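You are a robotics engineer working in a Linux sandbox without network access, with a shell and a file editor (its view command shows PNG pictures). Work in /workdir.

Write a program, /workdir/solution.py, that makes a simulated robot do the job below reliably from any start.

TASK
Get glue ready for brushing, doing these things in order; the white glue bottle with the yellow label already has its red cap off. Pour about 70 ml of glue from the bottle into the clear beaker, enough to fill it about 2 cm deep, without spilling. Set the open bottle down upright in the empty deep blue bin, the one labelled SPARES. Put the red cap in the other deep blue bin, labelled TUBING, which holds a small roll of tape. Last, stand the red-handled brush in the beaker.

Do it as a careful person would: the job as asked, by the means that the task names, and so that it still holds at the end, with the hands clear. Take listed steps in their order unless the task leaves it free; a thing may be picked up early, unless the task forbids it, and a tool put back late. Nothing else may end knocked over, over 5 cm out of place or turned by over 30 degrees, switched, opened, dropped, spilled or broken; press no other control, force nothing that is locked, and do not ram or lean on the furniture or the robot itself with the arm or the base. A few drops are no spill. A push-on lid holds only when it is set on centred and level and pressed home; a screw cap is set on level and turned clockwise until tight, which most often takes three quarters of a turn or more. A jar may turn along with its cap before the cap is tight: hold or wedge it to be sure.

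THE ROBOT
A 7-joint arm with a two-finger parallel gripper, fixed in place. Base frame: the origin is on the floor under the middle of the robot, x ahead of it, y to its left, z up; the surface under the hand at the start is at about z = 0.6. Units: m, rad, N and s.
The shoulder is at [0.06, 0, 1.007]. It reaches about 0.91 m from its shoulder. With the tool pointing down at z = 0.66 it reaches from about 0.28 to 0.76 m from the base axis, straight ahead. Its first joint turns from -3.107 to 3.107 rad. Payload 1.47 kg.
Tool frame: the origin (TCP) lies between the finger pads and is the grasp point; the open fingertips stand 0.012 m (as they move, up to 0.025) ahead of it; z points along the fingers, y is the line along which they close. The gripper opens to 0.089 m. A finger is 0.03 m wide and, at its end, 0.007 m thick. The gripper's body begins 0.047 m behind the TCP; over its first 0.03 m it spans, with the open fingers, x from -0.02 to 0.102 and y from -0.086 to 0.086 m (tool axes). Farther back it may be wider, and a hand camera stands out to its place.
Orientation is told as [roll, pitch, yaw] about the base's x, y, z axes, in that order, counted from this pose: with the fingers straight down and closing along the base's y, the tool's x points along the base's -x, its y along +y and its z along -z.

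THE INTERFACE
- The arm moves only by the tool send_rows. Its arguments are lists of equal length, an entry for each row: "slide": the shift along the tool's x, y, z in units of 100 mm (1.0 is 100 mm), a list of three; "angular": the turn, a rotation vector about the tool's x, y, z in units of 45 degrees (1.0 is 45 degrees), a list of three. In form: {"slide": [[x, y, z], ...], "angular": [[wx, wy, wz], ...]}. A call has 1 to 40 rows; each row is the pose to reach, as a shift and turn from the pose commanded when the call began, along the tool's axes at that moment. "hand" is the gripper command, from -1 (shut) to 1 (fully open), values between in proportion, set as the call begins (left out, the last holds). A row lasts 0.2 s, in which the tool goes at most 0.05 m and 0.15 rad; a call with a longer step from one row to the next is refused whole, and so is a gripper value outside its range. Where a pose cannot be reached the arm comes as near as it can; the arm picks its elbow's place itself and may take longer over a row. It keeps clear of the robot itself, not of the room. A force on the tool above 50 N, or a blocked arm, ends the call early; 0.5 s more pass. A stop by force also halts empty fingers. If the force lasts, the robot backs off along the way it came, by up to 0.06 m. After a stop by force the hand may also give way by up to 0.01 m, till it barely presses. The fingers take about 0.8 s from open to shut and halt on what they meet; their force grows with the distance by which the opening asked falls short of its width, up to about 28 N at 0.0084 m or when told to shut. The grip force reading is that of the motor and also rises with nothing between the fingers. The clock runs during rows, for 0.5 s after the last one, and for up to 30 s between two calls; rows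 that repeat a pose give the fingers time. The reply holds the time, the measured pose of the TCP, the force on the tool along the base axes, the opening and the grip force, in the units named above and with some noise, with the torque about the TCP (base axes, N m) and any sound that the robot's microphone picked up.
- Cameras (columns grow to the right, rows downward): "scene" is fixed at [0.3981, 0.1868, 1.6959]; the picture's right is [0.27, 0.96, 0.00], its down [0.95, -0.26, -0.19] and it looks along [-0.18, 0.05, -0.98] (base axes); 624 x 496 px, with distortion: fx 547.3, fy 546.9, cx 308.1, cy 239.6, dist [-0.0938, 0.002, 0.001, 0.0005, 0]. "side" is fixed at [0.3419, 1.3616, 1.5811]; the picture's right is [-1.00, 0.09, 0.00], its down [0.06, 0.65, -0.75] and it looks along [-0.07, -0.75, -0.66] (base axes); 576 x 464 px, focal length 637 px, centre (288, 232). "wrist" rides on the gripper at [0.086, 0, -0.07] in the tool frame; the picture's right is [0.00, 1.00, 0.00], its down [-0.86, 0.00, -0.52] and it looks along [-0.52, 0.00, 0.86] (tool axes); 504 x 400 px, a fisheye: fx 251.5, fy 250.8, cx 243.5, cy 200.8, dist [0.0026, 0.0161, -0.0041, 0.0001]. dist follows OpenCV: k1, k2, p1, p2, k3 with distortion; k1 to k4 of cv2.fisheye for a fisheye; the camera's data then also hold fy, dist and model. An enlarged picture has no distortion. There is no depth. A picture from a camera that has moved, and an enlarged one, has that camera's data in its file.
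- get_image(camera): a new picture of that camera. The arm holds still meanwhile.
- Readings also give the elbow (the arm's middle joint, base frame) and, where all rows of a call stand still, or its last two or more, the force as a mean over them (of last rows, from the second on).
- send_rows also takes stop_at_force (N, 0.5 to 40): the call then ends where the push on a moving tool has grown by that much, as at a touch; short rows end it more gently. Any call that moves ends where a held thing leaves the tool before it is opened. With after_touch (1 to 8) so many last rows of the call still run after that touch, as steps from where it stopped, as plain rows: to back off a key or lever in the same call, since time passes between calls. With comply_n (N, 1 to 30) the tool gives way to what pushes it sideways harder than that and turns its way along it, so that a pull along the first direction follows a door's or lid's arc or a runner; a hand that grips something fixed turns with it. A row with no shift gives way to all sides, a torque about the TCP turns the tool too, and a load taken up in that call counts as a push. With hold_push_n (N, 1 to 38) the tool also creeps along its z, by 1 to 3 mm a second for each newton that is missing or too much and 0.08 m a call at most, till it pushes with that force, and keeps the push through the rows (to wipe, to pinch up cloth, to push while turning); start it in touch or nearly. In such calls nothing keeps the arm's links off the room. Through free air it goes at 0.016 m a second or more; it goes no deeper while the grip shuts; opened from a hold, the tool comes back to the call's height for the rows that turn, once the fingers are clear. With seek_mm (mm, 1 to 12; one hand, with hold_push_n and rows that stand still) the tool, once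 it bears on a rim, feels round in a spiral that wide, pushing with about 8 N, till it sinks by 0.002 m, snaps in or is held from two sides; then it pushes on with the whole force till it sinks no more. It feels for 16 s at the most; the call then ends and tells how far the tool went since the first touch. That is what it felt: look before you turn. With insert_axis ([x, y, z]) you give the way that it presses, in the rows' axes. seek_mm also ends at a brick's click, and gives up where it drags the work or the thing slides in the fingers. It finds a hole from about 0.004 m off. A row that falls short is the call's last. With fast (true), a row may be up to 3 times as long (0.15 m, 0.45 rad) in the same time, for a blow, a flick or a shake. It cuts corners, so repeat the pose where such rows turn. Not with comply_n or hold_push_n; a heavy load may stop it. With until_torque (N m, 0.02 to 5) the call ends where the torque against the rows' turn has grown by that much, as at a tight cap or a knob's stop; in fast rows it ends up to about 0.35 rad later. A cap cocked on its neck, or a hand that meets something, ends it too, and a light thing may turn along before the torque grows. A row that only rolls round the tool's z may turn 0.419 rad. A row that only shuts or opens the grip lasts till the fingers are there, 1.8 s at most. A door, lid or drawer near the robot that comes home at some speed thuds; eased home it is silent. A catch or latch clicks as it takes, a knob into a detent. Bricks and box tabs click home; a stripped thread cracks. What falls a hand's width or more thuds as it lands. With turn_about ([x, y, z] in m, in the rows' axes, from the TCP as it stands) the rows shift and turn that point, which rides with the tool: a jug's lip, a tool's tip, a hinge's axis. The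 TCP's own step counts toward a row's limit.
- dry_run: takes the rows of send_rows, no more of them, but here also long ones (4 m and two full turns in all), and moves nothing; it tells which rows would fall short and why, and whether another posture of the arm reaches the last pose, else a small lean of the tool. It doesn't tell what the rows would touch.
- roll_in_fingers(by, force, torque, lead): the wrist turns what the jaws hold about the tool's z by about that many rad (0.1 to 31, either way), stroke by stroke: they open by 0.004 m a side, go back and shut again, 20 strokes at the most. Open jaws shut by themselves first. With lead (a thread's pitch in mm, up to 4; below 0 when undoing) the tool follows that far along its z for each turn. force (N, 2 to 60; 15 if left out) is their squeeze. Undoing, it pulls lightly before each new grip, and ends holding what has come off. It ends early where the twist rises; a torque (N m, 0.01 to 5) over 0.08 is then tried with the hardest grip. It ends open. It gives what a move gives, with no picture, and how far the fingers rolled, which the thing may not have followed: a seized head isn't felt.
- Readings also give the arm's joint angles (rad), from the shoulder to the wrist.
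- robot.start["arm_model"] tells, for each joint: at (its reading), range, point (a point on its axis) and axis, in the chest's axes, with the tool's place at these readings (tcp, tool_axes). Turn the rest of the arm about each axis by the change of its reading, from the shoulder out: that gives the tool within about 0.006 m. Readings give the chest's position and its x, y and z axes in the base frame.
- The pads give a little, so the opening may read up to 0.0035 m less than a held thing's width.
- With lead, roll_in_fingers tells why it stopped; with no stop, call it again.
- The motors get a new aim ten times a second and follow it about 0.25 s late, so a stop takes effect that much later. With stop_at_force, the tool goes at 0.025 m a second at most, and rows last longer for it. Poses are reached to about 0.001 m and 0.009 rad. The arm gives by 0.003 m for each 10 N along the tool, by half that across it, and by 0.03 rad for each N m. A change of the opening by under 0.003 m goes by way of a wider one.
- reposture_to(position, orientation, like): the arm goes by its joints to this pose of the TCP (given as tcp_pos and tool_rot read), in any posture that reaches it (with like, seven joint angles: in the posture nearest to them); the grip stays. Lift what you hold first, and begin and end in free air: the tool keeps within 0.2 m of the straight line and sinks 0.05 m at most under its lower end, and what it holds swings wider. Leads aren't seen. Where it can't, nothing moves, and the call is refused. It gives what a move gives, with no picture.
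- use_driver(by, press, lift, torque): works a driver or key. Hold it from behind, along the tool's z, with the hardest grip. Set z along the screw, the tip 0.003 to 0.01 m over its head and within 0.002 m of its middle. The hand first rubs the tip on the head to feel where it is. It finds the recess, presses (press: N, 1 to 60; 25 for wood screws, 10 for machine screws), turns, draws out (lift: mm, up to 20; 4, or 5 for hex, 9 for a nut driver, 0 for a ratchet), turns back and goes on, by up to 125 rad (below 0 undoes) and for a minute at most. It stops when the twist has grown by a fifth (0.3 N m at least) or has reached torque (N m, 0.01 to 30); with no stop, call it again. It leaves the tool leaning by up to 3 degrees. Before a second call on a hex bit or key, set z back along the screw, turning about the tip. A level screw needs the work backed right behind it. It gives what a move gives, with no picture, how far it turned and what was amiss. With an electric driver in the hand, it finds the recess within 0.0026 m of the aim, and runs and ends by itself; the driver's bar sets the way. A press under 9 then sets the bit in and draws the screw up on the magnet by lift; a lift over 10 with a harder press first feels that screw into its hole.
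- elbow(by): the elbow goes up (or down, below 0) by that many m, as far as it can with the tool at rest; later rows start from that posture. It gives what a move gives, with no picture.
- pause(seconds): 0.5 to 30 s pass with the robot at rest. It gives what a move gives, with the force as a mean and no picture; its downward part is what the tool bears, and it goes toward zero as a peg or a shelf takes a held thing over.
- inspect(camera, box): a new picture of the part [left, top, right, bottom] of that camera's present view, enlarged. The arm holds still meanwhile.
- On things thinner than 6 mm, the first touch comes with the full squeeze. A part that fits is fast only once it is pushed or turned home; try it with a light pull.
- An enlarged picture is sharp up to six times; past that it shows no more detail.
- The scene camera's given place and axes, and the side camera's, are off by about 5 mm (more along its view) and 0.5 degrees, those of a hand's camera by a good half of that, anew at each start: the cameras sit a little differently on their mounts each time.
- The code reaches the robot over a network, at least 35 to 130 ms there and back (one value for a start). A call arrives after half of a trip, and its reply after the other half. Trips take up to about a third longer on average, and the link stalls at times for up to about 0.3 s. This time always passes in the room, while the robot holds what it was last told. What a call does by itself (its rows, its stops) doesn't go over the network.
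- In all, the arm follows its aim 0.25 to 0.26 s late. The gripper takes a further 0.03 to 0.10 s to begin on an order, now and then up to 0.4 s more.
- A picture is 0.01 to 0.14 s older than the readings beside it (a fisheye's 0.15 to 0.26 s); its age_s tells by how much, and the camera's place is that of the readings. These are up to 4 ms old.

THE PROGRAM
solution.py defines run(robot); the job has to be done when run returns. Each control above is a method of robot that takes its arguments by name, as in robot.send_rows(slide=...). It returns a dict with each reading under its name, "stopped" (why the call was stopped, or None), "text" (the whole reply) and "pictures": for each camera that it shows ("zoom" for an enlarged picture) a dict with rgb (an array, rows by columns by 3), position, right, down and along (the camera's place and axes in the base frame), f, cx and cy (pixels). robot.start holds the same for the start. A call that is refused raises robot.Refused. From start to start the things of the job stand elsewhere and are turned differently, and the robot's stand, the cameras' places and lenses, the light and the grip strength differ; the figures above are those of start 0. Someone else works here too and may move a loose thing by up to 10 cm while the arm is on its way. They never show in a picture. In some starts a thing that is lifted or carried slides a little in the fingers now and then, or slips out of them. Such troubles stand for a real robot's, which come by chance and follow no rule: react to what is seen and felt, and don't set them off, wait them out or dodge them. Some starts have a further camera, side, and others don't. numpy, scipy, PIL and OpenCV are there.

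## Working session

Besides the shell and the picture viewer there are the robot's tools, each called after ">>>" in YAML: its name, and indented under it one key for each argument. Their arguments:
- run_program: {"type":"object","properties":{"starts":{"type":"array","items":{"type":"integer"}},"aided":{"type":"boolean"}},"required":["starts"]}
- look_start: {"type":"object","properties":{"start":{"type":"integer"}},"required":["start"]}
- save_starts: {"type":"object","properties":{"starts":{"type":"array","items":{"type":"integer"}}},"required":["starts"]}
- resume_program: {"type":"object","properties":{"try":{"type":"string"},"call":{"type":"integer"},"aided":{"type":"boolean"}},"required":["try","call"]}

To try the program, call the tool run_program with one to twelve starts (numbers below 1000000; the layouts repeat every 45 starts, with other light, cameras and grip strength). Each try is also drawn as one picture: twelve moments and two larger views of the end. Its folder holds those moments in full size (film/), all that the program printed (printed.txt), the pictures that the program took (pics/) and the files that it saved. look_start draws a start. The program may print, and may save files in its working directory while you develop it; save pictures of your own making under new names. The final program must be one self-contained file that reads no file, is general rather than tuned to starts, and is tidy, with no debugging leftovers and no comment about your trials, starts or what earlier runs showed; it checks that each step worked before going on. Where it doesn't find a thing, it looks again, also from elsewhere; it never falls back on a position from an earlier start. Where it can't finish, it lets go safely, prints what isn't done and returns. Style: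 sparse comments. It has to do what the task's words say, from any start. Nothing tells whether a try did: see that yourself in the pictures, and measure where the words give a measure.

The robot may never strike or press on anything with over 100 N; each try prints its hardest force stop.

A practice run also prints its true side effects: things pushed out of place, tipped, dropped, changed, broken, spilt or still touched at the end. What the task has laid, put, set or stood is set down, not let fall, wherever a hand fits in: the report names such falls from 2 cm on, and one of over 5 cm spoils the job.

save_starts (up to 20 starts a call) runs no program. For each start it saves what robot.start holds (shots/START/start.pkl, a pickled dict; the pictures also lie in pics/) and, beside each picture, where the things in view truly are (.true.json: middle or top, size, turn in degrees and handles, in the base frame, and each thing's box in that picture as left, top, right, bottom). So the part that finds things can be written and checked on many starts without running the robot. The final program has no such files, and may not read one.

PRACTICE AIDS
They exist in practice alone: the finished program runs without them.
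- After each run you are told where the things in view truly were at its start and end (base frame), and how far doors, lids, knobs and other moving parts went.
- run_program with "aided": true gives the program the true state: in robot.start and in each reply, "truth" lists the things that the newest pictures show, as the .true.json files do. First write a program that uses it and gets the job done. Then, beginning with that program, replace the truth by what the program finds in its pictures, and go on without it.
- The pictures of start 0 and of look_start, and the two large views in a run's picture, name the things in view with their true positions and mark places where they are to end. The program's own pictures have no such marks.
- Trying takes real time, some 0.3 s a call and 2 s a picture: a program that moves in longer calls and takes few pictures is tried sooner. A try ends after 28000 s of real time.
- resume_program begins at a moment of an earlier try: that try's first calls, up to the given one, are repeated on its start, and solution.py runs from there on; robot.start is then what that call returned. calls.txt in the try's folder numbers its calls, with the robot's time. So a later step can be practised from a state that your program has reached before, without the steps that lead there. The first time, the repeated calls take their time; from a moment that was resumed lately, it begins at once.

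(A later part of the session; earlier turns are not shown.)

```bash
cd /workdir && ls . src exp tmp runs && cat src/p1_core.py
```

```text
.:
exp
pics
runs
shots
solution.py
src
start0
tmp

exp:
aided.py
base.py
kin.py

runs:
004_start0
005_start24
006_start3
007_start0
007_start24

src:
p1_core.py
p2_see.py
p3_plan.py
p4_drive.py
p6_job.py

tmp:
c1.py
c2.py
cam.py
d1.py
d2.py
d3.py
d4.py
ed.py
fake.py
lay.py
lib0.py
m.png
m1.png
m2.png
m3.png
m4.png
meas.py
mont.py
mp.py
o1.txt
o2.txt
r.png
rect.py
rect2.py
sheet.py
t_see.py
tables0.pkl
tables30.pkl
trays.pkl
"""Pours glue into the beaker, puts bottle and cap in their bins and stands the brush in the glue."""
from dataclasses import dataclass
from functools import lru_cache
from itertools import product

import cv2
import numpy as np
from scipy.sparse.csgraph import dijkstra
from scipy.spatial.transform import Rotation

UP = np.array([0.0, 0.0, 1.0])
TABLE_Z = 0.6
TABLE_SIZE = (0.595, 0.62)
CLUTTER_Z = TABLE_Z + 0.135
HOVER_Z = CLUTTER_Z + 0.04

# Fixed furniture in the table's frame (origin at its near right corner): x0, x1, y0, y1, top.
BENCH = (0.485, 1.5, 0.297, 1.5, 0.752)
RACK = (-0.6, 0.43, 0.665, 0.78, 0.93)
WALL = (-2.0, 2.0, -1.0, -0.205, 3.0)
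# The robot's own stand, in the base frame.
STAND = (-0.137, 0.165, -0.125, 0.225, 0.742)
POLE = (-0.1, 0.18)

BOTTLE_R, BOTTLE_H, NECK_R = 0.026, 0.132, 0.011
BOTTLE_PROFILE = [(0.0, BOTTLE_R), (0.1, BOTTLE_R), (0.117, NECK_R), (BOTTLE_H, NECK_R)]
BEAKER_R, BEAKER_H = 0.0355, 0.095
CAP_R, CAP_H = 0.014, 0.016
BIN_L, BIN_W, BIN_H, BIN_FRONT_H, BIN_WALL = 0.235, 0.15, 0.125, 0.06, 0.004
BIN_FLOOR_Z = TABLE_Z + 0.004
BINS = ("spares", "tubing")
TAPE_R, TAPE_H = 0.031, 0.023
TRAY_L, TRAY_W, TRAY_H = 0.245, 0.11, 0.075

# The brush's x runs from its middle toward the bristles: x and half width.
BRUSH_OUTLINE = np.array([(-0.083, 0.002), (-0.078, 0.008), (-0.06, 0.0115), (-0.045, 0.0105),
                          (-0.03, 0.008), (-0.02, 0.0075), (-0.01, 0.012), (0.0, 0.0155),
                          (0.013, 0.018), (0.083, 0.0195)])
BRUSH_TIP, BRUSH_H = 0.083, 0.012

THINGS = ("bottle", "beaker", "cap", "brush", *BINS, "tape")
WIDTHS = {"bottle": 0.052, "cap": 0.027, "brush": 0.021}
BOTTLE_RELEASE, CAP_RELEASE, BRUSH_RELEASE = 0.066, 0.036, 0.05
VIEWPOINTS = [(0.25, 0.45, 0.6), (0.33, 0.17, 0.0), (0.45, 0.17, 0.0), (0.2, 0.17, -1.2), (0.3, 0.2, 1.6), (0.3, 0.45, 2.0)]
POUR_ML, NEWTON_PER_ML = 70.0, 0.0101
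CARRY_TILT = np.radians(58)

OPEN_GAP = 0.0886
FINGERS_DOWN = np.diag([-1.0, 1.0, -1.0])
# The hand camera in the tool frame: its right, down and along, and its place.
CAMERA = np.array([[0, -0.856, -0.517, 0.086], [1, 0, 0, 0], [0, -0.517, 0.856, -0.07], [0, 0, 0, 1]])


class Failure(Exception):
    """A step that cannot be finished."""


class Setback(Failure):
    """Something went wrong that a fresh attempt may mend."""


def turn(axis, angle):
    return Rotation.from_rotvec(np.multiply.outer(angle, axis)).as_matrix()


def turn_z(angle):
    return turn(UP, angle)


def heading(angle):
    return np.stack([np.cos(angle), np.sin(angle), np.zeros_like(angle)], -1)


def wrap(angle):
    return (angle + np.pi) % (2 * np.pi) - np.pi


def rotation_vector(matrix):
    return Rotation.from_matrix(matrix).as_rotvec()


def frame(position, rotation=np.eye(3)):
    pose = np.zeros(np.shape(position)[:-1] + (4, 4))
    pose[..., :3, :3], pose[..., :3, 3], pose[..., 3, 3] = rotation, position, 1.0
    return pose


def standing(place, z=TABLE_Z):
    return frame([place[0], place[1], z], turn_z(place[2]))


def raised(pose, height):
    return frame(UP * height) @ pose


def carry(pose, points):
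    return points @ np.swapaxes(pose[..., :3, :3], -1, -2) + pose[..., None, :3, 3]


def tool_axes(azimuth, lean, camera_ahead=False):
    """Fingers leaning from straight down toward the azimuth."""
    return turn_z(azimuth) @ turn([0, -1, 0], lean) @ FINGERS_DOWN @ turn_z(np.pi * camera_ahead)


def circle(radius, z, count):
    return radius * heading(np.arange(count) * 2 * np.pi / count) + UP * z


def grid(*axes):
    return np.stack(np.meshgrid(*axes, indexing="ij"), -1).reshape(-1, len(axes))


def segment(a, b, step):
    return np.linspace(a, b, int(np.ceil(np.linalg.norm(np.subtract(b, a)) / step)) + 1)


def spheres(points, radius):
    points = np.atleast_2d(points)
    return np.column_stack([points, np.broadcast_to(radius, len(points))])


def fingertip_z(gap):
    return 0.012 + 0.055 * (np.cos(np.arcsin((gap / 2 - 0.0088) / 0.055)) - 0.7644)


@lru_cache(maxsize=None)
def hand_parts(gap):
    """Convex parts of the hand in the tool frame, each as two facing quadrilaterals."""
    def slab(profile, half_x, side):
        return np.array([[(s * half_x, side * y, z) for y, z in profile] for s in (-1, 1)])

    def block(profile, half_y):
        return np.array([[(x, s * half_y, z) for x, z in profile] for s in (-1, 1)])

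    def section(half_x, half_y, z):
        return [(half_x, half_y, z), (-half_x, half_y, z), (-half_x, -half_y, z), (half_x, -half_y, z)]

    inner, tip = gap / 2, fingertip_z(gap)
    swing = 0.7008 - np.arcsin((inner - 0.0088) / 0.055)
    pivot = np.array([0.035, -0.0907])
    knuckle = pivot + turn_z(swing)[:2, :2] @ [0.0505, 0.0215]
    joint = (inner + 0.031, tip - 0.057)
    parts = []
    for side in (-1, 1):
        pad = [(inner, tip), (inner + 0.008, tip), (inner + 0.017, tip - 0.04), (inner, tip - 0.04)]
        link = [(inner + 0.017, tip - 0.037), joint, knuckle, (0.02, -0.075)]
        parts += [slab(pad, 0.015, side), slab(link, 0.009, side)]
    parts.append(np.array([section(0.02, 0.05, -0.047), section(0.037, 0.046, -0.15)]))
    parts.append(block([(-0.058, -0.08), (-0.03, -0.08), (-0.03, -0.122), (-0.058, -0.122)], 0.015))
    parts.append(block([(0.07, -0.086), (0.094, -0.062), (0.107, -0.084), (0.082, -0.101)], 0.014))
    return parts


@lru_cache(maxsize=None)
def hand_spheres(gap):
    edges = []
    for near, far in hand_parts(gap):
        for k in range(4):
            for a, b in (near[k], near[k - 1]), (far[k], far[k - 1]), (near[k], far[k]):
                edges.append(segment(a, b, 0.013))
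    edges = np.unique(np.vstack(edges).round(4), axis=0)
    return np.vstack([spheres(edges, 0.0),
                      spheres(grid([0.0], [-0.03, -0.01, 0.01, 0.03], [-0.067, -0.09]), 0.02),
                      spheres(grid([0.0], [0.0], np.arange(-0.255, -0.12, 0.025)), 0.04),
                      spheres(segment((0.035, 0, -0.125), (0.08, 0, -0.09), 0.01), 0.006),
                      spheres((0.0, 0.045, -0.165), 0.012), spheres((0.0, -0.045, -0.165), 0.012)])


def bottle_spheres():
    heights = np.array([0.0, 0.02, 0.04, 0.06, 0.08, 0.1, 0.117, BOTTLE_H])
    radii = np.interp(heights, *zip(*BOTTLE_PROFILE))
    return spheres(np.vstack([circle(r, z, 12) for r, z in zip(radii, heights)]), 0.0)


def brush_half_width(x):
    return np.interp(x, *BRUSH_OUTLINE.T)


def brush_spheres():
    points = grid(np.linspace(-BRUSH_TIP, BRUSH_TIP, 18), [-1.0, 1.0], [0.001, BRUSH_H - 0.001])
    points[:, 1] *= brush_half_width(points[:, 0])
    return spheres(points, 0.0)


SHAPES = {"bottle": bottle_spheres(), "brush": brush_spheres(),
          "cap": spheres(np.vstack([circle(CAP_R, z, 8) for z in (0.0, CAP_H)]), 0.0)}


class Arm:
    """Kinematics for whole batches of postures."""

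    def __init__(self, start):
        model = start["arm_model"]
        chest = frame(start["chest position"], np.transpose(start["chest axes"]))
        self.reference = np.array(model["at"])
        self.low, self.high = np.transpose(model["range"])
        self.points = carry(chest, np.array(model["point"]))
        axes = np.array(model["axis"]) @ chest[:3, :3].T
        self.axes = axes / np.linalg.norm(axes, axis=1, keepdims=True)
        self.cross = np.array([np.cross(np.eye(3), axis) for axis in self.axes])
        self.tool = chest @ frame(model["tcp"], Rotation.from_matrix(np.transpose(model["tool_axes"])).as_matrix())
        self.shoulder = self.points[0]

    def forward(self, q):
        """Tool poses, joint positions and joint axes."""
        change = np.atleast_2d(q) - self.reference
        count = len(change)
        sine, versine = np.sin(change)[..., None, None], 1 - np.cos(change)[..., None, None]
        link = np.tile(np.eye(4), (count, 1, 1))
        points, axes = np.zeros((2, count, 7, 3))
        for j, cross in enumerate(self.cross):
            rotation = link[:, :3, :3]
            points[:, j] = rotation @ self.points[j] + link[:, :3, 3]
            axes[:, j] = rotation @ self.axes[j]
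            link[:, :3, :3] = rotation @ (np.eye(3) + sine[:, j] * cross + versine[:, j] * (cross @ cross))
            link[:, :3, 3] = points[:, j] - link[:, :3, :3] @ self.points[j]
        return link @ self.tool, points, axes

    def solve(self, poses, q, steps):
        """Least joint motion from q to the poses, as the controller goes; also the error left."""
        q = np.array(q, ndmin=2)
        for _ in range(steps):
            tool, points, axes = self.forward(q)
            twist = rotation_vector(poses[..., :3, :3] @ np.swapaxes(tool[:, :3, :3], 1, 2))
            error = np.hstack([poses[..., :3, 3] - tool[:, :3, 3], 0.3 * twist])
            columns = np.concatenate([np.cross(axes, tool[:, None, :3, 3] - points), 0.3 * axes], 2)
            gram = np.swapaxes(columns, 1, 2) @ columns + 2e-5 * np.eye(6)
            step = (columns @ np.linalg.solve(gram, error[..., None]))[..., 0]
            q += step / np.maximum(1.0, np.abs(step).max(1, keepdims=True) / 0.4)
        return q, np.linalg.norm(error, axis=1)

    def postures(self, poses):
        """Elbow-up postures for each pose, with the index of the pose that each one reaches."""
        options = grid(np.arange(len(poses)), [-0.7, 0.0, 0.7], [-1.0, 1.0])
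        index, swivel, flip = options[:, 0].astype(int), options[:, 1], options[:, 2]
        poses = poses[index]
        wrist = poses[:, :3, 3] - 0.247 * poses[:, :3, 2] - self.shoulder
        reach = np.clip(np.linalg.norm(wrist, axis=1) - 0.04, 0.25, 0.62)
        bend = 2 * np.arccos(reach / 0.65)
        q = np.zeros((len(poses), 7))
        q[:, 0] = np.arctan2(wrist[:, 1], wrist[:, 0]) - 0.7 * swivel
        q[:, 1] = np.arccos(wrist[:, 2] / np.linalg.norm(wrist, axis=1)) - 0.55 * bend - 0.18
        q[:, 2], q[:, 3] = swivel, bend + 0.4
        tool, _, axes = self.forward(q)
        forearm = np.stack([np.cross(axes[:, 5], axes[:, 4]), axes[:, 5], axes[:, 4]], -1)
        needed = np.swapaxes(forearm, 1, 2) @ poses[:, :3, :3] @ np.swapaxes(tool[:, :3, :3], 1, 2) @ forearm
        q[:, 4] = np.arctan2(flip * needed[:, 1, 2], flip * needed[:, 0, 2])
        q[:, 5] = flip * np.arccos(np.clip(needed[:, 2, 2], -1, 1))
        q[:, 6] = np.arctan2(flip * needed[:, 2, 1], -flip * needed[:, 2, 0])
        q, error = self.solve(poses, q, 14)
        q = wrap(q)
        good = (error < 5e-4) & (self.slack(q) > 0)
        return q[good], index[good]

    def slack(self, q):
        """Angle left to joint ends, to a stretched elbow and to the arm folding onto itself."""
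        low = np.maximum(self.low + 0.08, [-3.0, -0.9, -1.7, 0.6, -3.0, -1.5, -3.0])
        high = np.minimum(self.high - 0.08, [3.0, 1.9, 1.7, 2.85, 3.0, 2.2, 3.0])
        return np.minimum(q - low, high - q).min(-1)

    def links(self, q):
        """Spheres round the upper arm (the first three), the forearm and the wrist."""
        _, points, axes = self.forward(q)
        shoulder, elbow, wrist = points[:, 1], points[:, 3], points[:, 5]
        centres = [(shoulder + elbow) / 2, elbow - 0.04 * axes[:, 3], elbow + 0.04 * axes[:, 3]]
        centres += [wrist - back * axes[:, 4] for back in (0.28, 0.21, 0.14, 0.07)]
        centres += [wrist + side * axes[:, 5] for side in (-0.04, 0.0, 0.04)]
        radii = [0.085, 0.075, 0.075, 0.065, 0.07, 0.075, 0.07, 0.052, 0.055, 0.052]
        return np.stack(centres, 1), np.array(radii)
```

```bash
cd /workdir && cat src/p2_see.py
```

```text
def ramp(value, zero, one):
    return np.clip((value - zero) / (one - zero), 0, 1)


def colour_cast(picture):
    red, green, blue = np.log(picture["rgb"].reshape(-1, 3) + 8.0).T
    neutral = (np.abs(red - green) < 0.25) & (np.abs(blue - green) < 0.25) & (green > 4.2)
    return np.median((red - green)[neutral]), np.median((blue - green)[neutral])


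class View:
    """A picture as colour layers that are sampled at points in space; hidden points give NaN."""

    def __init__(self, picture, cast, shift=0.0, error=0.001):
        self.position = np.asarray(picture["position"]) + shift
        self.axes = np.array([picture[key] for key in ("right", "down", "along")])
        self.focal = np.array([picture["f"], picture.get("fy", picture["f"])])
        self.centre = np.array([picture["cx"], picture["cy"]])
        self.dist = picture.get("dist")
        self.fisheye = picture.get("model") == "fisheye"
        self.error = error
        log = np.log(cv2.GaussianBlur(picture["rgb"].astype(np.float32), (0, 0), 0.6) + 8)
        grey = log.mean(2)
        warm = log[..., 0] - log[..., 1] - cast[0]
        cool = log[..., 2] - log[..., 1] - cast[1]
        blue = ramp(-warm, 0.03, 0.1) * ramp(cool, 0.12, 0.24) * ramp(cool + 1.2 * warm, 0.36, 0.26)
        layers = {"grey": grey, "blue": blue,
                  "rim": grey - 0.5 * (1 - blue) * np.maximum(grey - 3.8, 0) * 2,
                  "red": ramp(warm, 0.25, 0.6) * ramp(cool - 0.15 * warm, 0.12, 0.04) * ramp(cool, -0.4, -0.3),
                  "violet": ramp(cool, 0.3, 0.45) * ramp(cool + 1.2 * warm, 0.35, 0.5) * ramp(warm, 0.4, 0.3),
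                  "yellow": ramp(-cool, 0.25, 0.5) * ramp(warm, 0.4, 0.3),
                  "wood": ramp(-cool, 0.06, 0.14) * ramp(warm, 0.35, 0.25)}
        self.layers = {name: layer.astype(np.float32) for name, layer in layers.items()}
        self.size = np.array(grey.shape[::-1])
        if self.fisheye:
            rows, columns = np.indices(grey.shape)
            self._blank(np.hypot(columns - self.centre[0], rows - self.centre[1]) > 1.05 * self.focal[0])

    def _blank(self, mask):
        for layer in self.layers.values():
            layer[mask] = np.nan

    def hide(self, solids):
        """Blanks what lies behind convex solids, each given by its corner points."""
        mask = np.zeros(self.size[::-1], np.uint8)
        for corners in solids:
            ahead = corners[(corners - self.position) @ self.axes[2] > 0.005]
            if len(ahead) > 2:
                pixels = np.clip(self.project(ahead), -5000, 5000).round().astype(np.int32)
                cv2.fillConvexPoly(mask, cv2.convexHull(pixels), 1)
        self._blank(cv2.dilate(mask, np.ones((9, 9), np.uint8)) > 0)

    def project(self, points):
        local = (points - self.position) @ self.axes.T
        depth = local[..., 2]
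        off_axis = np.hypot(local[..., 0], local[..., 1]) + 1e-9
        if self.fisheye:
            angle = np.arctan2(off_axis, depth)
            radius = angle * np.polyval([*self.dist[::-1], 1.0], angle * angle)
        else:
            radius = off_axis / np.maximum(depth, 1e-3)
            if self.dist is not None:
                radius = radius * np.polyval([self.dist[1], self.dist[0], 1.0], np.minimum(radius * radius, 1.5))
        return local[..., :2] * (radius / off_axis)[..., None] * self.focal + self.centre

    def sample(self, layer, points):
        pixels = self.project(points).reshape(-1, 2).astype(np.float32)
        rows = np.resize(pixels, (len(pixels) // 1024 + 1, 1024, 2))
        values = cv2.remap(self.layers[layer], rows, None, cv2.INTER_LINEAR, borderValue=np.nan)
        return values.ravel()[:len(pixels)].reshape(points.shape[:-1])

    def pixel_size(self, point):
        return np.linalg.norm(point - self.position) / self.focal[0]


def at(places, points):
    """Points of a thing's own frame at each of the places (x, y, yaw) on the table."""
    x, y, yaw = places.T[..., None]
    cos, sin = np.cos(yaw), np.sin(yaw)
    return np.stack([x + cos * points[:, 0] - sin * points[:, 1], y + sin * points[:, 0] + cos * points[:, 1],
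                     TABLE_Z + points[:, 2] + 0 * x], -1)


def seen_mean(values, least=0.6):
    """Mean over the visible probes; it fades where fewer than the share `least` are visible."""
    visible = np.isfinite(values).sum(-1)
    return np.nansum(values, -1) / np.maximum(visible, least * values.shape[-1])


def line_contrast(view, layer, points, across):
    """How much brighter lines are than their two sides, and than the brighter of them."""
    middle, left, right = (view.sample(layer, points + side * across) for side in (0, -1, 1))
    return middle - (left + right) / 2, np.abs(left - right) / 2


def ring_score(view, places, radius, z, half_width, sign, full, count=32):
    spread = max(half_width, 1.7 * view.pixel_size(at(places, UP[None] * z).mean((0, 1))))
    peak, step = line_contrast(view, "grey", at(places, circle(radius, z, count)), at(places, circle(spread, 0, count))
                               - at(places, np.zeros((1, 3))))
    return seen_mean(np.tanh(np.maximum(sign * peak - 0.7 * step, -0.2 * full) / full))


def climb(score, place, steps, rounds=4):
    """Best place near the given one, on ever finer grids."""
    offsets = grid(*[step * np.arange(-2, 3) if step else [0.0] for step in steps])
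    for shrink in 0.5 ** np.arange(rounds):
        places = place + shrink * offsets
        scores = score(places)
        top = scores >= scores.max() - 1e-3
        place = places[top].mean(0)
    return place, float(scores.max())


def best_of(score, places, count=1, apart=0.03):
    """The highest scoring places that lie apart from each other."""
    scores = np.concatenate([score(part) for part in np.array_split(places, len(places) // 4000 + 1)])
    found = []
    while len(found) < count and np.isfinite(scores).any():
        found.append(places[np.nanargmax(scores)])
        scores[np.linalg.norm(places[:, :2] - found[-1][:2], axis=1) < apart] = np.nan
    return found


def coloured(view, layer, places, z):
    return places[view.sample(layer, at(places, UP[None] * z))[:, 0] > 0.4]


def turned(places, step):
    yaws = np.radians(np.arange(0, 360, step))
    return np.column_stack([np.repeat(places[:, :2], len(yaws), 0), np.tile(yaws, len(places))])


def find_cap(view, area):
    def score(places):
        inside = view.sample("red", at(places, np.vstack([circle(0.004, CAP_H / 2, 4), circle(0.009, CAP_H / 2, 12)])))
        outside = view.sample("red", at(places, circle(0.031, CAP_H / 2, 24)))
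        return seen_mean(inside, 1.0) - 4 * seen_mean(outside) - np.isnan(outside).mean(-1)

    places = coloured(view, "red", area(0.004), CAP_H / 2)
    if not len(places):
        return None, 0.0
    place = best_of(score, places)[0]
    disc = grid(*[np.arange(-0.028, 0.0285, 0.001)] * 2, [CAP_H / 2])
    disc = disc[np.hypot(disc[:, 0], disc[:, 1]) < 0.028]
    for _ in range(2):
        weight = np.nan_to_num(view.sample("red", at(place[None], disc))[0])
        place = place + np.append(weight @ disc[:, :2] / max(weight.sum(), 1), 0)
    return place, float(score(place[None])[0])


def brush_probes():
    along = np.linspace(-0.076, 0.01, 16)

    def flanks(margin):
        return np.vstack([np.column_stack([along, side * (brush_half_width(along) + margin), 0.008 + 0 * along])
                          for side in (-1, 1)])

    inside = np.vstack([flanks(-0.003), grid(along, [0.0], [0.008]), grid([0.0105], [-0.01, -0.004, 0.004, 0.01], [0.01])])
    outside = np.vstack([flanks(0.004), grid([-0.087], [-0.004, 0, 0.004], [0.007]),
                         grid([0.0165], [-0.012, -0.004, 0.004, 0.012], [0.011])])
    return inside, outside, grid([0.048, 0.062, 0.076], [-0.014, 0.0, 0.014], [0.008])


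def find_brush(view, area):
    inside, outside, bristles = brush_probes()

    def score(places):
        red = seen_mean(view.sample("red", at(places, inside)), 0.8) - seen_mean(view.sample("red", at(places, outside)))
        return red + 0.2 * seen_mean(ramp(view.sample("grey", at(places, bristles)), 4.7, 4.3))

    places = coloured(view, "red", area(0.004), 0.008)
    if not len(places):
        return None, 0.0
    return climb(score, best_of(score, turned(places, 6))[0], (0.002, 0.002, 0.04))


def find_bottle(view, area):
    def facing(places):
        away = view.position[:2] - places[:, :2]
        return np.column_stack([places[:, :2], np.arctan2(away[:, 1], away[:, 0])])

    def band(heights):
        arc = BOTTLE_R * heading(np.linspace(-1.0, 1.0, 7))
        return np.vstack([arc + UP * z for z in heights])

    def label(places):
        places = facing(places)
        return (seen_mean(view.sample("yellow", at(places, band([0.03, 0.045, 0.06, 0.076]))), 0.5)
                - seen_mean(view.sample("yellow", at(places, band([0.008, 0.097])))))

    def mouth(places):
        return ring_score(view, places, NECK_R - 0.001, BOTTLE_H, 0.0022, 1, 0.12, 24)

    rough = best_of(label, area(0.005))[0]
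    near = rough + grid(*[np.arange(-0.02, 0.0205, 0.001)] * 2, [0.0])
    place, ring = climb(mouth, best_of(lambda places: mouth(places) + 0.5 * label(places), near)[0], (0.0005, 0.0005, 0), 2)
    return place, min(2 * ring, 1.5 * float(label(place[None])[0]), 1.0)


def find_beaker(view, area):
    def rim(places, count=48):
        return ring_score(view, places, BEAKER_R - 0.001, BEAKER_H - 0.001, 0.003, -1, 0.15, count)

    starts = best_of(lambda places: rim(places, 20), area(0.002), 8, 0.006)
    return max((climb(rim, start, (0.001, 0.001, 0), 3) for start in starts), key=lambda found: found[1])


def bin_outline(margin, step):
    """Points round a bin (its low front toward +x) at the height of the walls' tops, and the way across them."""
    x, y = BIN_L / 2 + margin, BIN_W / 2 + margin
    walls = [((-x + 0.008, y, BIN_H), (x - 0.003, y, BIN_H), (0, 1, 0)),
             ((-x + 0.008, -y, BIN_H), (x - 0.003, -y, BIN_H), (0, 1, 0)),
             ((-x, 0.008 - y, BIN_H), (-x, y - 0.008, BIN_H), (1, 0, 0)),
             ((x, 0.015 - y, BIN_FRONT_H), (x, y - 0.015, BIN_FRONT_H), (1, 0, 0))]
    lines = [segment(a, b, step) for a, b, _ in walls]
    return np.vstack(lines), np.vstack([np.tile(wall[2], (len(line), 1)) for wall, line in zip(walls, lines)])


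def find_bins(view, area):
    inner, outer = bin_outline(-0.008, 0.035)[0], bin_outline(0.009, 0.035)[0]
    tops, across = bin_outline(-0.0015, 0.01)

    def solid(places, outline):
        foot = outline * [1, 1, 0] + 0.004 * UP
        return np.fmin(view.sample("blue", at(places, outline)), view.sample("blue", at(places, foot)))

    def bulk(places):
        return seen_mean(solid(places, inner), 0.85) - 0.5 * seen_mean(solid(places, outer))

    def edges(places):
        points = at(places, tops)
        spread = max(0.003, 1.6 * view.pixel_size(points.mean((0, 1))))
        peak, step = line_contrast(view, "rim", points, spread * (at(places, across) - at(places, np.zeros((1, 3)))))
        return seen_mean(np.tanh(np.maximum(peak - 0.5 * step, 0) / 0.12) * view.sample("blue", points), 0.85)

    places = coloured(view, "blue", coloured(view, "blue", area(0.01), 0.004), 0.07)
    found = []
    for rough in best_of(bulk, turned(places, 6), 3, 0.1) if len(places) else []:
        rough = climb(bulk, rough, (0.005, 0.005, 0.05), 2)[0]
        steps = np.arange(-0.012, 0.0125, 0.002)
        near = rough + grid(steps, steps, np.radians(np.add.outer([0, 180], np.arange(-6, 6.5, 1.5)).ravel()))
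        place, score = climb(edges, best_of(edges, near)[0], (0.001, 0.001, 0.012), 3)
        found.append((place, min(2 * score, 1.3 * float(bulk(place[None])[0]), 1.0)))
    return sorted(found, key=lambda item: -item[1])[:2]


def find_tape(view, bin_place):
    """The roll's cardboard core, a pale ring on the blue floor of a bin."""
    def score(places):
        core, inside, outside = (view.sample("blue", at(places, circle(radius, TAPE_H, 24)))
                                 for radius in (0.018, 0.011, 0.026))
        return seen_mean(np.fmax(inside, outside) - core, 0.5)

    floor = grid(np.arange(-0.085, 0.086, 0.002), np.arange(-0.042, 0.043, 0.002), [0.0])
    places = at(bin_place[None], floor)[0] * [1, 1, 0]
    return climb(score, best_of(score, places)[0], (0.001, 0.001, 0), 1)


def find_tray(view, area):
    probes = grid(np.linspace(-0.48, 0.48, 21) * TRAY_L, np.linspace(-0.46, 0.46, 11) * TRAY_W, [0.8 * TRAY_H])

    def score(places):
        return 6 * seen_mean(view.sample("violet", at(places, probes)), 1.0)

    places = coloured(view, "violet", area(0.015), 0.8 * TRAY_H)
    if not len(places):
        return None, 0.0
    return climb(score, best_of(score, turned(places, 15))[0], (0.015, 0.015, 0.1))


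def find_table(views, shoulder, bins):
    """The near right corner and heading of the table, from its edges and those of the bench over it."""
    length, width = TABLE_SIZE
    x, y, top = BENCH[0], BENCH[2], BENCH[4] - TABLE_Z
    sides = [((0, 0.01, 0), (0, width, 0), (1, 0, 0)), ((0.01, 0, 0), (length, 0, 0), (0, 1, 0)),
             ((length, 0.01, 0), (length, y - 0.04, 0), (-1, 0, 0)),
             ((x, y, top), (x, y + 0.3, top), (1, 0, 0)), ((x, y, top), (x + 0.2, y, top), (0, 1, 0))]
    lines = [segment(a, b, 0.04) for a, b, _ in sides]
    edge = np.vstack(lines)
    across = np.vstack([np.tile(side[2], (len(line), 1)) for side, line in zip(sides, lines)])
    bench = grid([x + 0.05, x + 0.15], [y + 0.03, y + 0.12, y + 0.25], [top])

    def score(places, spread):
        total = 0.0
        for view in views:
            inside, outside = (view.sample("grey", at(places, edge + side * spread * across)) for side in (1, -1))
            total = total + seen_mean(np.tanh(np.abs(inside - outside) / 0.2), 0.8)
            total = total + 0.3 * seen_mean(view.sample("wood", at(places, bench)))
        return total / len(views)

    middle = np.mean([place[:2] for place in bins], 0)
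    bearing = np.arctan2(*(middle - shoulder[:2])[::-1])
    places = grid(np.arange(-0.3, -0.06, 0.01), np.arange(-0.58, -0.3, 0.01), bearing - np.radians(np.arange(5, 70, 2)))
    places[:, :2] = middle + (turn_z(places[:, 2])[:, :2, :2] @ places[:, :2, None])[..., 0]
    starts = best_of(lambda part: score(part, 0.012), places, 6, 0.02)
    return max((climb(lambda part: score(part, 0.005), start, (0.005, 0.005, 0.015), 3) for start in starts),
               key=lambda found: found[1])


def wrist_shift(view, tool):
    """The hand camera's offset on its mount, in the tool's axes, from the outline of the open fingers."""
    y, tip = OPEN_GAP / 2, fingertip_z(OPEN_GAP)
    outline = [((-0.011, y, tip - 0.001), (0.011, y, tip - 0.001), (0, -1, 0)),
               ((-0.015, y, tip - 0.032), (-0.015, y, tip - 0.006), (0, -1, 0)),
               ((0.015, y + 0.007, tip - 0.012), (0.015, y + 0.007, tip - 0.004), (0, 1, 0)),
               ((0.0135, y + 0.002, tip - 0.002), (0.0135, y + 0.005, tip - 0.002), (0.7, 0, 0.7))]
    points = np.vstack([np.linspace(a, b, 8) * [1, side, 1] for a, b, _ in outline for side in (-1, 1)])
    outward = np.vstack([np.tile(out, (8, 1)) * [1, side, 1] for _, _, out in outline for side in (-1, 1)])

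    def score(shifts):
        outside, inside = (view.sample("grey", carry(tool, points + side * 0.0006 * outward - shifts[:, None]))
                           for side in (1, -1))
        return seen_mean(np.tanh(np.abs(outside - inside)))

    shifts = grid(*[np.arange(-0.008, 0.0085, 0.001)] * 3)
    shift, quality = climb(score, shifts[np.argmax(score(shifts))], [0.0005] * 3, 3)
    return shift if quality > 0.2 else np.zeros(3)
```

```bash
cd /workdir && cat src/p3_plan.py src/p4_drive.py
```

```text
def prism(place, x0, x1, y0, y1, top, radius=0.0):
    """An upright block with rounded corners, given in the frame of a place."""
    middle = carry(standing(place), np.array([[(x0 + x1) / 2, (y0 + y1) / 2, 0.0]]))[0]
    return (*middle[:2], np.cos(place[2]), np.sin(place[2]), (x1 - x0) / 2, (y1 - y0) / 2, radius, top)


def post(place, radius, top):
    return prism((place[0], place[1], 0.0), 0, 0, 0, 0, top, radius)


def prisms_of(name, place):
    if name in BINS:
        x, y, top = BIN_L / 2, BIN_W / 2, TABLE_Z + BIN_H
        return [prism(place, -x, x, y - BIN_WALL, y, top), prism(place, -x, x, -y, BIN_WALL - y, top),
                prism(place, -x, 2 * BIN_WALL - x, -y, y, top),
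                prism(place, x - BIN_WALL, x, -y, y, TABLE_Z + BIN_FRONT_H)]
    if name == "brush":
        return [prism(place, -BRUSH_TIP, BRUSH_TIP, -0.019, 0.019, TABLE_Z + BRUSH_H)]
    if name == "tray":
        return [prism(place, -TRAY_L / 2, TRAY_L / 2, -TRAY_W / 2, TRAY_W / 2, TABLE_Z + TRAY_H, 0.008)]
    sizes = {"bottle": [(BOTTLE_R, 0.112), (NECK_R, BOTTLE_H)], "beaker": [(BEAKER_R, BEAKER_H)],
             "cap": [(CAP_R, CAP_H)], "tape": [(TAPE_R, TAPE_H)]}
    return [post(place, radius, TABLE_Z + height) for radius, height in sizes[name]]


def distances(prisms, centres, radii):
    """Least signed distance from each set of spheres to each prism."""
    def signed(a, b):
        return np.sqrt(np.maximum(a, 0) ** 2 + np.maximum(b, 0) ** 2) + np.minimum(np.maximum(a, b), 0)

    x, y, z = np.ascontiguousarray(np.moveaxis(centres, -1, 0), np.float32)
    radii = np.asarray(radii, np.float32)
    least = []
    for x0, y0, cos, sin, half_x, half_y, radius, top in np.array(prisms, np.float32):
        dx, dy = x - x0, y - y0
        beside = signed(np.abs(cos * dx + sin * dy) - half_x, np.abs(cos * dy - sin * dx) - half_y) - radius
        least.append((signed(beside, z - top) - radii).min(-1))
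    return np.stack(least, -1)


def hovering(poses, body):
    """The poses lifted until the body is well over everything on the table."""
    lowest = (carry(poses, body[:, :3])[..., 2] - body[:, 3]).min(-1)
    lifted = poses.copy()
    lifted[..., 2, 3] += np.maximum(HOVER_Z - lowest, 0)
    return lifted


def descents(poses, body):
    return np.linspace(hovering(poses, body), poses, 5, axis=1)


class Planner:
    """Rates paths of the tool among the things on the table and finds routes above them."""

    def __init__(self, arm, table, places):
        self.arm, self.table = arm, table
        self.furniture = [prism(table, *box) for box in (BENCH, RACK, WALL)]
        self.furniture += [prism((0, 0, 0), *STAND), post(POLE, 0.04, 3.0)]
        self.column = [post(arm.shoulder, 0.085, arm.shoulder[2] + 0.08)]
        self.things = [part for name, place in places.items() for part in prisms_of(name, place)]

    def _hand_gaps(self, obstacles, poses, body):
        bulk = hand_spheres(OPEN_GAP)[hand_spheres(OPEN_GAP)[:, 2] < -0.04]
        over_table = (carry(poses, bulk[:, :3])[..., 2] - bulk[:, 3]).min(-1) - TABLE_Z
        return np.column_stack([distances(obstacles + self.column, carry(poses, body[:, :3]), body[:, 3]), over_table])

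    def _arm_gaps(self, obstacles, q, body):
        centres, radii = self.arm.links(q)
        over_table = (centres[..., 2] - radii).min(-1) - TABLE_Z
        hand = carry(self.arm.forward(q)[0], body[::7, :3])
        to_hand = np.linalg.norm(hand[:, :, None] - centres[:, None, :4], axis=-1) - radii[:4] - body[::7, 3:]
        return np.column_stack([distances(obstacles, centres, radii), over_table, to_hand.min((1, 2)),
                                distances(self.column, centres[:, 5:], radii[5:])])

    def rate(self, paths, body, penalty=0.0):
        """Safe ways along the paths, best first: cost, index of the path and posture at its start."""
        obstacles = self.furniture + self.things
        wrists = paths[..., :3, 3] - 0.247 * paths[..., :3, 2] - self.arm.shoulder
        index = np.flatnonzero(np.linalg.norm(wrists, axis=-1).max(1) < 0.75)
        gaps = self._hand_gaps(obstacles, paths[index, -1], body)
        index = index[gaps.min(1) > 0.004]
        if not len(index):
            return []
        gaps = np.min([self._hand_gaps(obstacles, paths[index, k], body) for k in range(paths.shape[1])], 0)
        cost = np.full(len(paths), np.inf)
        cost[index] = np.where(gaps.min(1) > 0.004, np.exp(-gaps / 0.008).sum(1), np.inf)
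        cost += penalty
        index = np.flatnonzero(np.isfinite(cost))
        if not len(index):
            return []
        first, which = self.arm.postures(paths[index, 0])
        index, q = index[which], first
        cost, strain = cost[index], np.zeros(len(index))
        for k in range(paths.shape[1] if len(index) else 0):
            before = q
            q, error = self.arm.solve(paths[index, k], q, 4)
            gaps, slack = self._arm_gaps(obstacles, q, body), self.arm.slack(q)
            here = 0.5 * np.exp(-gaps / 0.02).sum(1) + np.exp(-slack.clip(0) / 0.08) + np.abs(q - before).max(1) ** 2
            strain = np.maximum(strain, np.where((error < 5e-4) & (slack > 0) & (gaps.min(1) > 0.005), here, np.inf))
        cost = cost + strain + 0.03 * np.abs(first[:, 2])
        return [(cost[k], index[k], first[k]) for k in np.argsort(cost) if np.isfinite(cost[k])]

    def route(self, start, ways, body, upright=None):
        """The best of the rated ways that can be got to, and the postures to pass on the way there.

        `upright` is an axis of the tool frame that has to stay up."""
        obstacles = self.furniture + [prism(self.table, 0, TABLE_SIZE[0], 0, TABLE_SIZE[1], CLUTTER_Z)]

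        def gaps(q):
            tool = self.arm.forward(q)[0]
            tilt = np.arccos((tool[:, 2, :3] @ upright).clip(-1, 1)) if upright is not None else np.zeros(len(q))
            return np.column_stack([self._hand_gaps(obstacles, tool, body), self._arm_gaps(obstacles, q, body),
                                    CARRY_TILT - tilt])

        @lru_cache(maxsize=None)
        def free(a, b):
            along = gaps(segment(nodes[a], nodes[b], 0.07))
            return (along > np.minimum(along[[0, -1]].min(0) - 0.003, 0.02)).all()

        goals = []
        for way in ways[:600]:
            if len(goals) < 30 and all(np.abs(way[2] - other[2]).max() > 0.3 for other in goals):
                goals.append(way)
        if not goals:
            return None, []
        costs, indices, postures = map(np.array, zip(*goals))
        vias = self._vias(self.arm.forward([start, start, start, *postures[:3]])[0])
        nodes = np.vstack([start, postures, vias[gaps(vias).min(1) > 0.025]])
        length = np.linalg.norm(nodes[:, None] - nodes, axis=-1)
        weight = 0.03 + 0.025 * length + 0.004 * length ** 2
        for _ in range(400):
            total, parent = dijkstra(weight, indices=0, return_predecessors=True)
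            chain = [1 + int(np.argmin(total[1:len(costs) + 1] + costs))]
            if not np.isfinite(total[chain[0]]):
                break
            while chain[0]:
                chain.insert(0, parent[chain[0]])
            blocked = next((edge for edge in zip(chain, chain[1:]) if not free(*edge)), None)
            if blocked is None:
                return indices[chain[-1] - 1], nodes[chain[1:]]
            weight[blocked] = np.inf
        return None, []

    def _vias(self, ends, count=70):
        random = np.random.default_rng(0)
        poses = ends[random.integers(len(ends), size=count)]
        poses[:, :3, :3] = turn_z(random.normal(0, 1.2, count)) @ poses[:, :3, :3]
        spots = random.uniform((0.15, 0.1, 0.25), (0.42, 0.4, 0.42), (count, 3))
        poses[:, :3, 3] = carry(standing(self.table), spots)
        return self.arm.postures(poses)[0]


def bottle_grasp(lean):
    """The tool in the bottle's frame, with the camera on the side of its x and the palm clear of the mouth."""
    return frame((-0.008, 0, np.interp(lean, [0.3, 0.55], [0.092, 0.085])), tool_axes(0.0, lean, camera_ahead=True))


def low_grasp(x, axes, gap):
    """The tool with its fingertips just off the table, centred on a point of a flat thing."""
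    tips = grid([-0.015, 0.015], [-gap / 2 - 0.006, gap / 2 + 0.006], [fingertip_z(gap)]) @ axes.T
    contact = (tips[tips[:, 2] < tips[:, 2].min() + 0.012].mean(0) + tips.mean(0)) / 2
    return frame((x - contact[0], -contact[1], 0.002 - tips[:, 2].min()), axes)


def brush_grasps():
    """Grasps that suit standing the brush up, others that only serve to bring it nearer, and their awkwardness."""
    direct = [low_grasp(-0.058, tool_axes(0.0, lean), 0.022) for lean in np.radians([8, 16, 24, 32])]
    options = grid([-0.058, 0.027], [0, np.pi], np.radians([0, -15, 15, -30, 30]), np.radians([0, 15, 30, 45]))
    awkward = [low_grasp(x, tool_axes(side + skew, lean, True), 2 * brush_half_width(x)) for x, side, skew, lean in options]
    return np.array(direct), np.array(awkward), 0.8 * np.abs(options[:, 2]) + 0.2 * options[:, 3] + 0.1 * (options[:, 0] > 0)


def all_round(place, z=TABLE_Z):
    yaws = np.radians(np.arange(0, 360, 10))
    return frame(np.tile([place[0], place[1], z], (len(yaws), 1)), turn_z(yaws))


def bin_spots(place, reach_x, reach_y):
    spots = grid(np.linspace(-reach_x, reach_x, 7), np.linspace(-reach_y, reach_y, 7))
    return standing(place, BIN_FLOOR_Z) @ np.concatenate([all_round(spot, 0.0) for spot in spots])


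# Where the bottle points, how it is rolled about its axis, and how much higher than needed it is held.
POUR_STANCES = grid(np.radians(np.arange(0, 360, 15)), np.radians([0, -35, 35, -70, 70]), [0.0, 0.02, 0.045, 0.075])


def pouring(beaker, stances, tilt):
    """The bottle with its lip over the beaker's middle and its side clear of the rim."""
    azimuth, roll, extra_height = np.atleast_2d(stances).T
    axes = turn_z(azimuth) @ turn([0, 1, 0], tilt)
    height = TABLE_Z + BEAKER_H + (0.03 + 0.033 * np.cos(tilt)) / np.sin(tilt) + extra_height
    lip = [beaker[0], beaker[1], 0] + np.outer(height, UP) - 0.003 * heading(azimuth)
    return frame(lip - axes @ [NECK_R - 0.002, 0, BOTTLE_H], axes @ turn_z(roll))


def pour_paths(beaker, grasp, body):
    paths = np.stack([pouring(beaker, POUR_STANCES, tilt) for tilt in np.radians([40, 52, 64, 76, 88, 99])], 1) @ grasp
    return np.concatenate([hovering(paths[:, :1], body), paths], 1)


def pour_penalties(grasp):
    """A low pour without roll is best, and one in which the hand camera keeps the rim in view."""
    cameras = pouring((0, 0), POUR_STANCES, np.radians(72)) @ grasp @ CAMERA
    x, y, z = np.moveaxis(carry(np.linalg.inv(cameras), circle(BEAKER_R, TABLE_Z + BEAKER_H, 12)), -1, 0)
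    scale = np.arctan2(np.hypot(x, y), z) / np.hypot(x, y)
    unseen = ((np.abs(x * scale) > 0.93) | (np.abs(y * scale) > 0.76)).mean(1)
    return 0.15 * np.abs(POUR_STANCES[:, 1]) + 6 * POUR_STANCES[:, 2] + 0.7 * unseen


def dipped(beaker):
    """The brush on the beaker's bottom, leaning toward the rim, in every direction."""
    poses = []
    for lean in np.radians([-14, 14]):
        axes = turn([0, 1, 0], np.pi / 2 + lean)
        foot = np.array([-0.009 * np.sign(lean), 0, 0.005])
        poses.append(all_round(beaker) @ frame(foot - axes @ [BRUSH_TIP, 0, BRUSH_H / 2], axes))
    return np.concatenate(poses)


def handy_spots(table):
    spots = grid(np.arange(0.12, 0.41, 0.055), np.arange(0.05, 0.34, 0.045), np.radians(np.arange(0, 360, 30)))
    tips = at(spots, np.array([[-BRUSH_TIP, 0, 0], [BRUSH_TIP, 0, 0]]))
    return standing(table) @ np.array([standing(spot, 0.0) for spot in spots[tips[..., 1].min(1) > 0.025]])


def viewpoints(table, x, y, azimuth):
    """Poses from which the hand camera looks at a spot of the table from about the azimuth given."""
    spot = carry(standing(table), np.array([[x, y, 0.0]]))[0]
    poses = []
    for swing, lean in product([0.0, -0.4, 0.4, -0.8, 0.8], [0.0, -0.15]):
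        axes = tool_axes(table[2] + azimuth + swing, lean)
        poses.append(frame(spot - axes @ carry(CAMERA, np.array([[0, -0.06, 0.42]]))[0], axes))
    return np.array(poses)[:, None]


def body_with(name, grasp, opening):
    shape = SHAPES[name]
    return np.vstack([hand_spheres(opening), spheres(carry(np.linalg.inv(grasp), shape[:, :3]), shape[:, 3])])

class Driver:
    """The robot's controls in terms of poses, with its latest readings."""

    def __init__(self, robot):
        self.robot, self.arm = robot, Arm(robot.start)
        self._note(robot.start)

    def _note(self, reply):
        axes = Rotation.from_euler("xyz", reply["tool_rot"]).as_matrix() @ FINGERS_DOWN
        self.pose, self.q, self.gap = frame(reply["tcp_pos"], axes), np.array(reply["joint angles"]), reply["finger_gap"]
        return reply

    def move(self, *poses, step=0.025, spin=0.08, **options):
        """Goes straight through the poses; returns why it ended early, or None."""
        rows = [self.pose]
        for pose in poses:
            last = rows[-1]
            shift, twist = pose[:3, 3] - last[:3, 3], rotation_vector(pose[:3, :3] @ last[:3, :3].T)
            count = int(max(np.linalg.norm(shift) / step, np.linalg.norm(twist) / spin)) + 1
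            rows += [frame(last[:3, 3] + share * shift, turn(twist, share) @ last[:3, :3])
                     for share in np.arange(1, count + 1) / count]
        rows = np.array(rows[1:] + rows[-1:])
        for part in np.array_split(rows, len(rows) // 40 + 1):
            relative = np.linalg.inv(self.pose) @ part
            reply = self._note(self.robot.send_rows(
                slide=(relative[:, :3, 3] / 0.1).tolist(),
                angular=(rotation_vector(relative[:, :3, :3]) / (np.pi / 4)).tolist(), **options))
            if reply["stopped"] or "out of reach" in reply["text"]:
                return reply["stopped"] or "out of reach"
        return None

    def reposture(self, postures):
        """Goes straight in joint space through the postures; returns why it ended early, or None."""
        legs = [np.linspace(a, b, int(np.abs(b - a).max() / 0.6) + 2)[1:] for a, b in zip([self.q, *postures], postures)]
        for q in np.vstack(legs):
            pose = self.arm.forward(q)[0][0]
            angles = Rotation.from_matrix(pose[:3, :3] @ FINGERS_DOWN).as_euler("xyz")
            try:
                reply = self._note(self.robot.reposture_to(position=pose[:3, 3].tolist(), orientation=angles.tolist(),
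                                                           like=q.tolist()))
            except self.robot.Refused as refusal:
                return str(refusal)
            if reply["stopped"] or np.abs(self.q - q).max() > 0.15:
                return reply["stopped"] or "another posture was taken"
        return None

    def grip(self, gap):
        still = [[0.0, 0.0, 0.0]] * 3
        self._note(self.robot.send_rows(slide=still, angular=still, hand=float(np.clip(2 * gap / OPEN_GAP - 1, -1, 1))))

    def load(self, *spans):
        """The mean weight on the tool over pauses of so many seconds."""
        weights = [-self._note(self.robot.pause(seconds=seconds))["mean force"][2] for seconds in spans]
        return float(np.average(weights, weights=spans))

    def picture(self, camera):
        return self.robot.get_image(camera=camera)["pictures"][camera]
```

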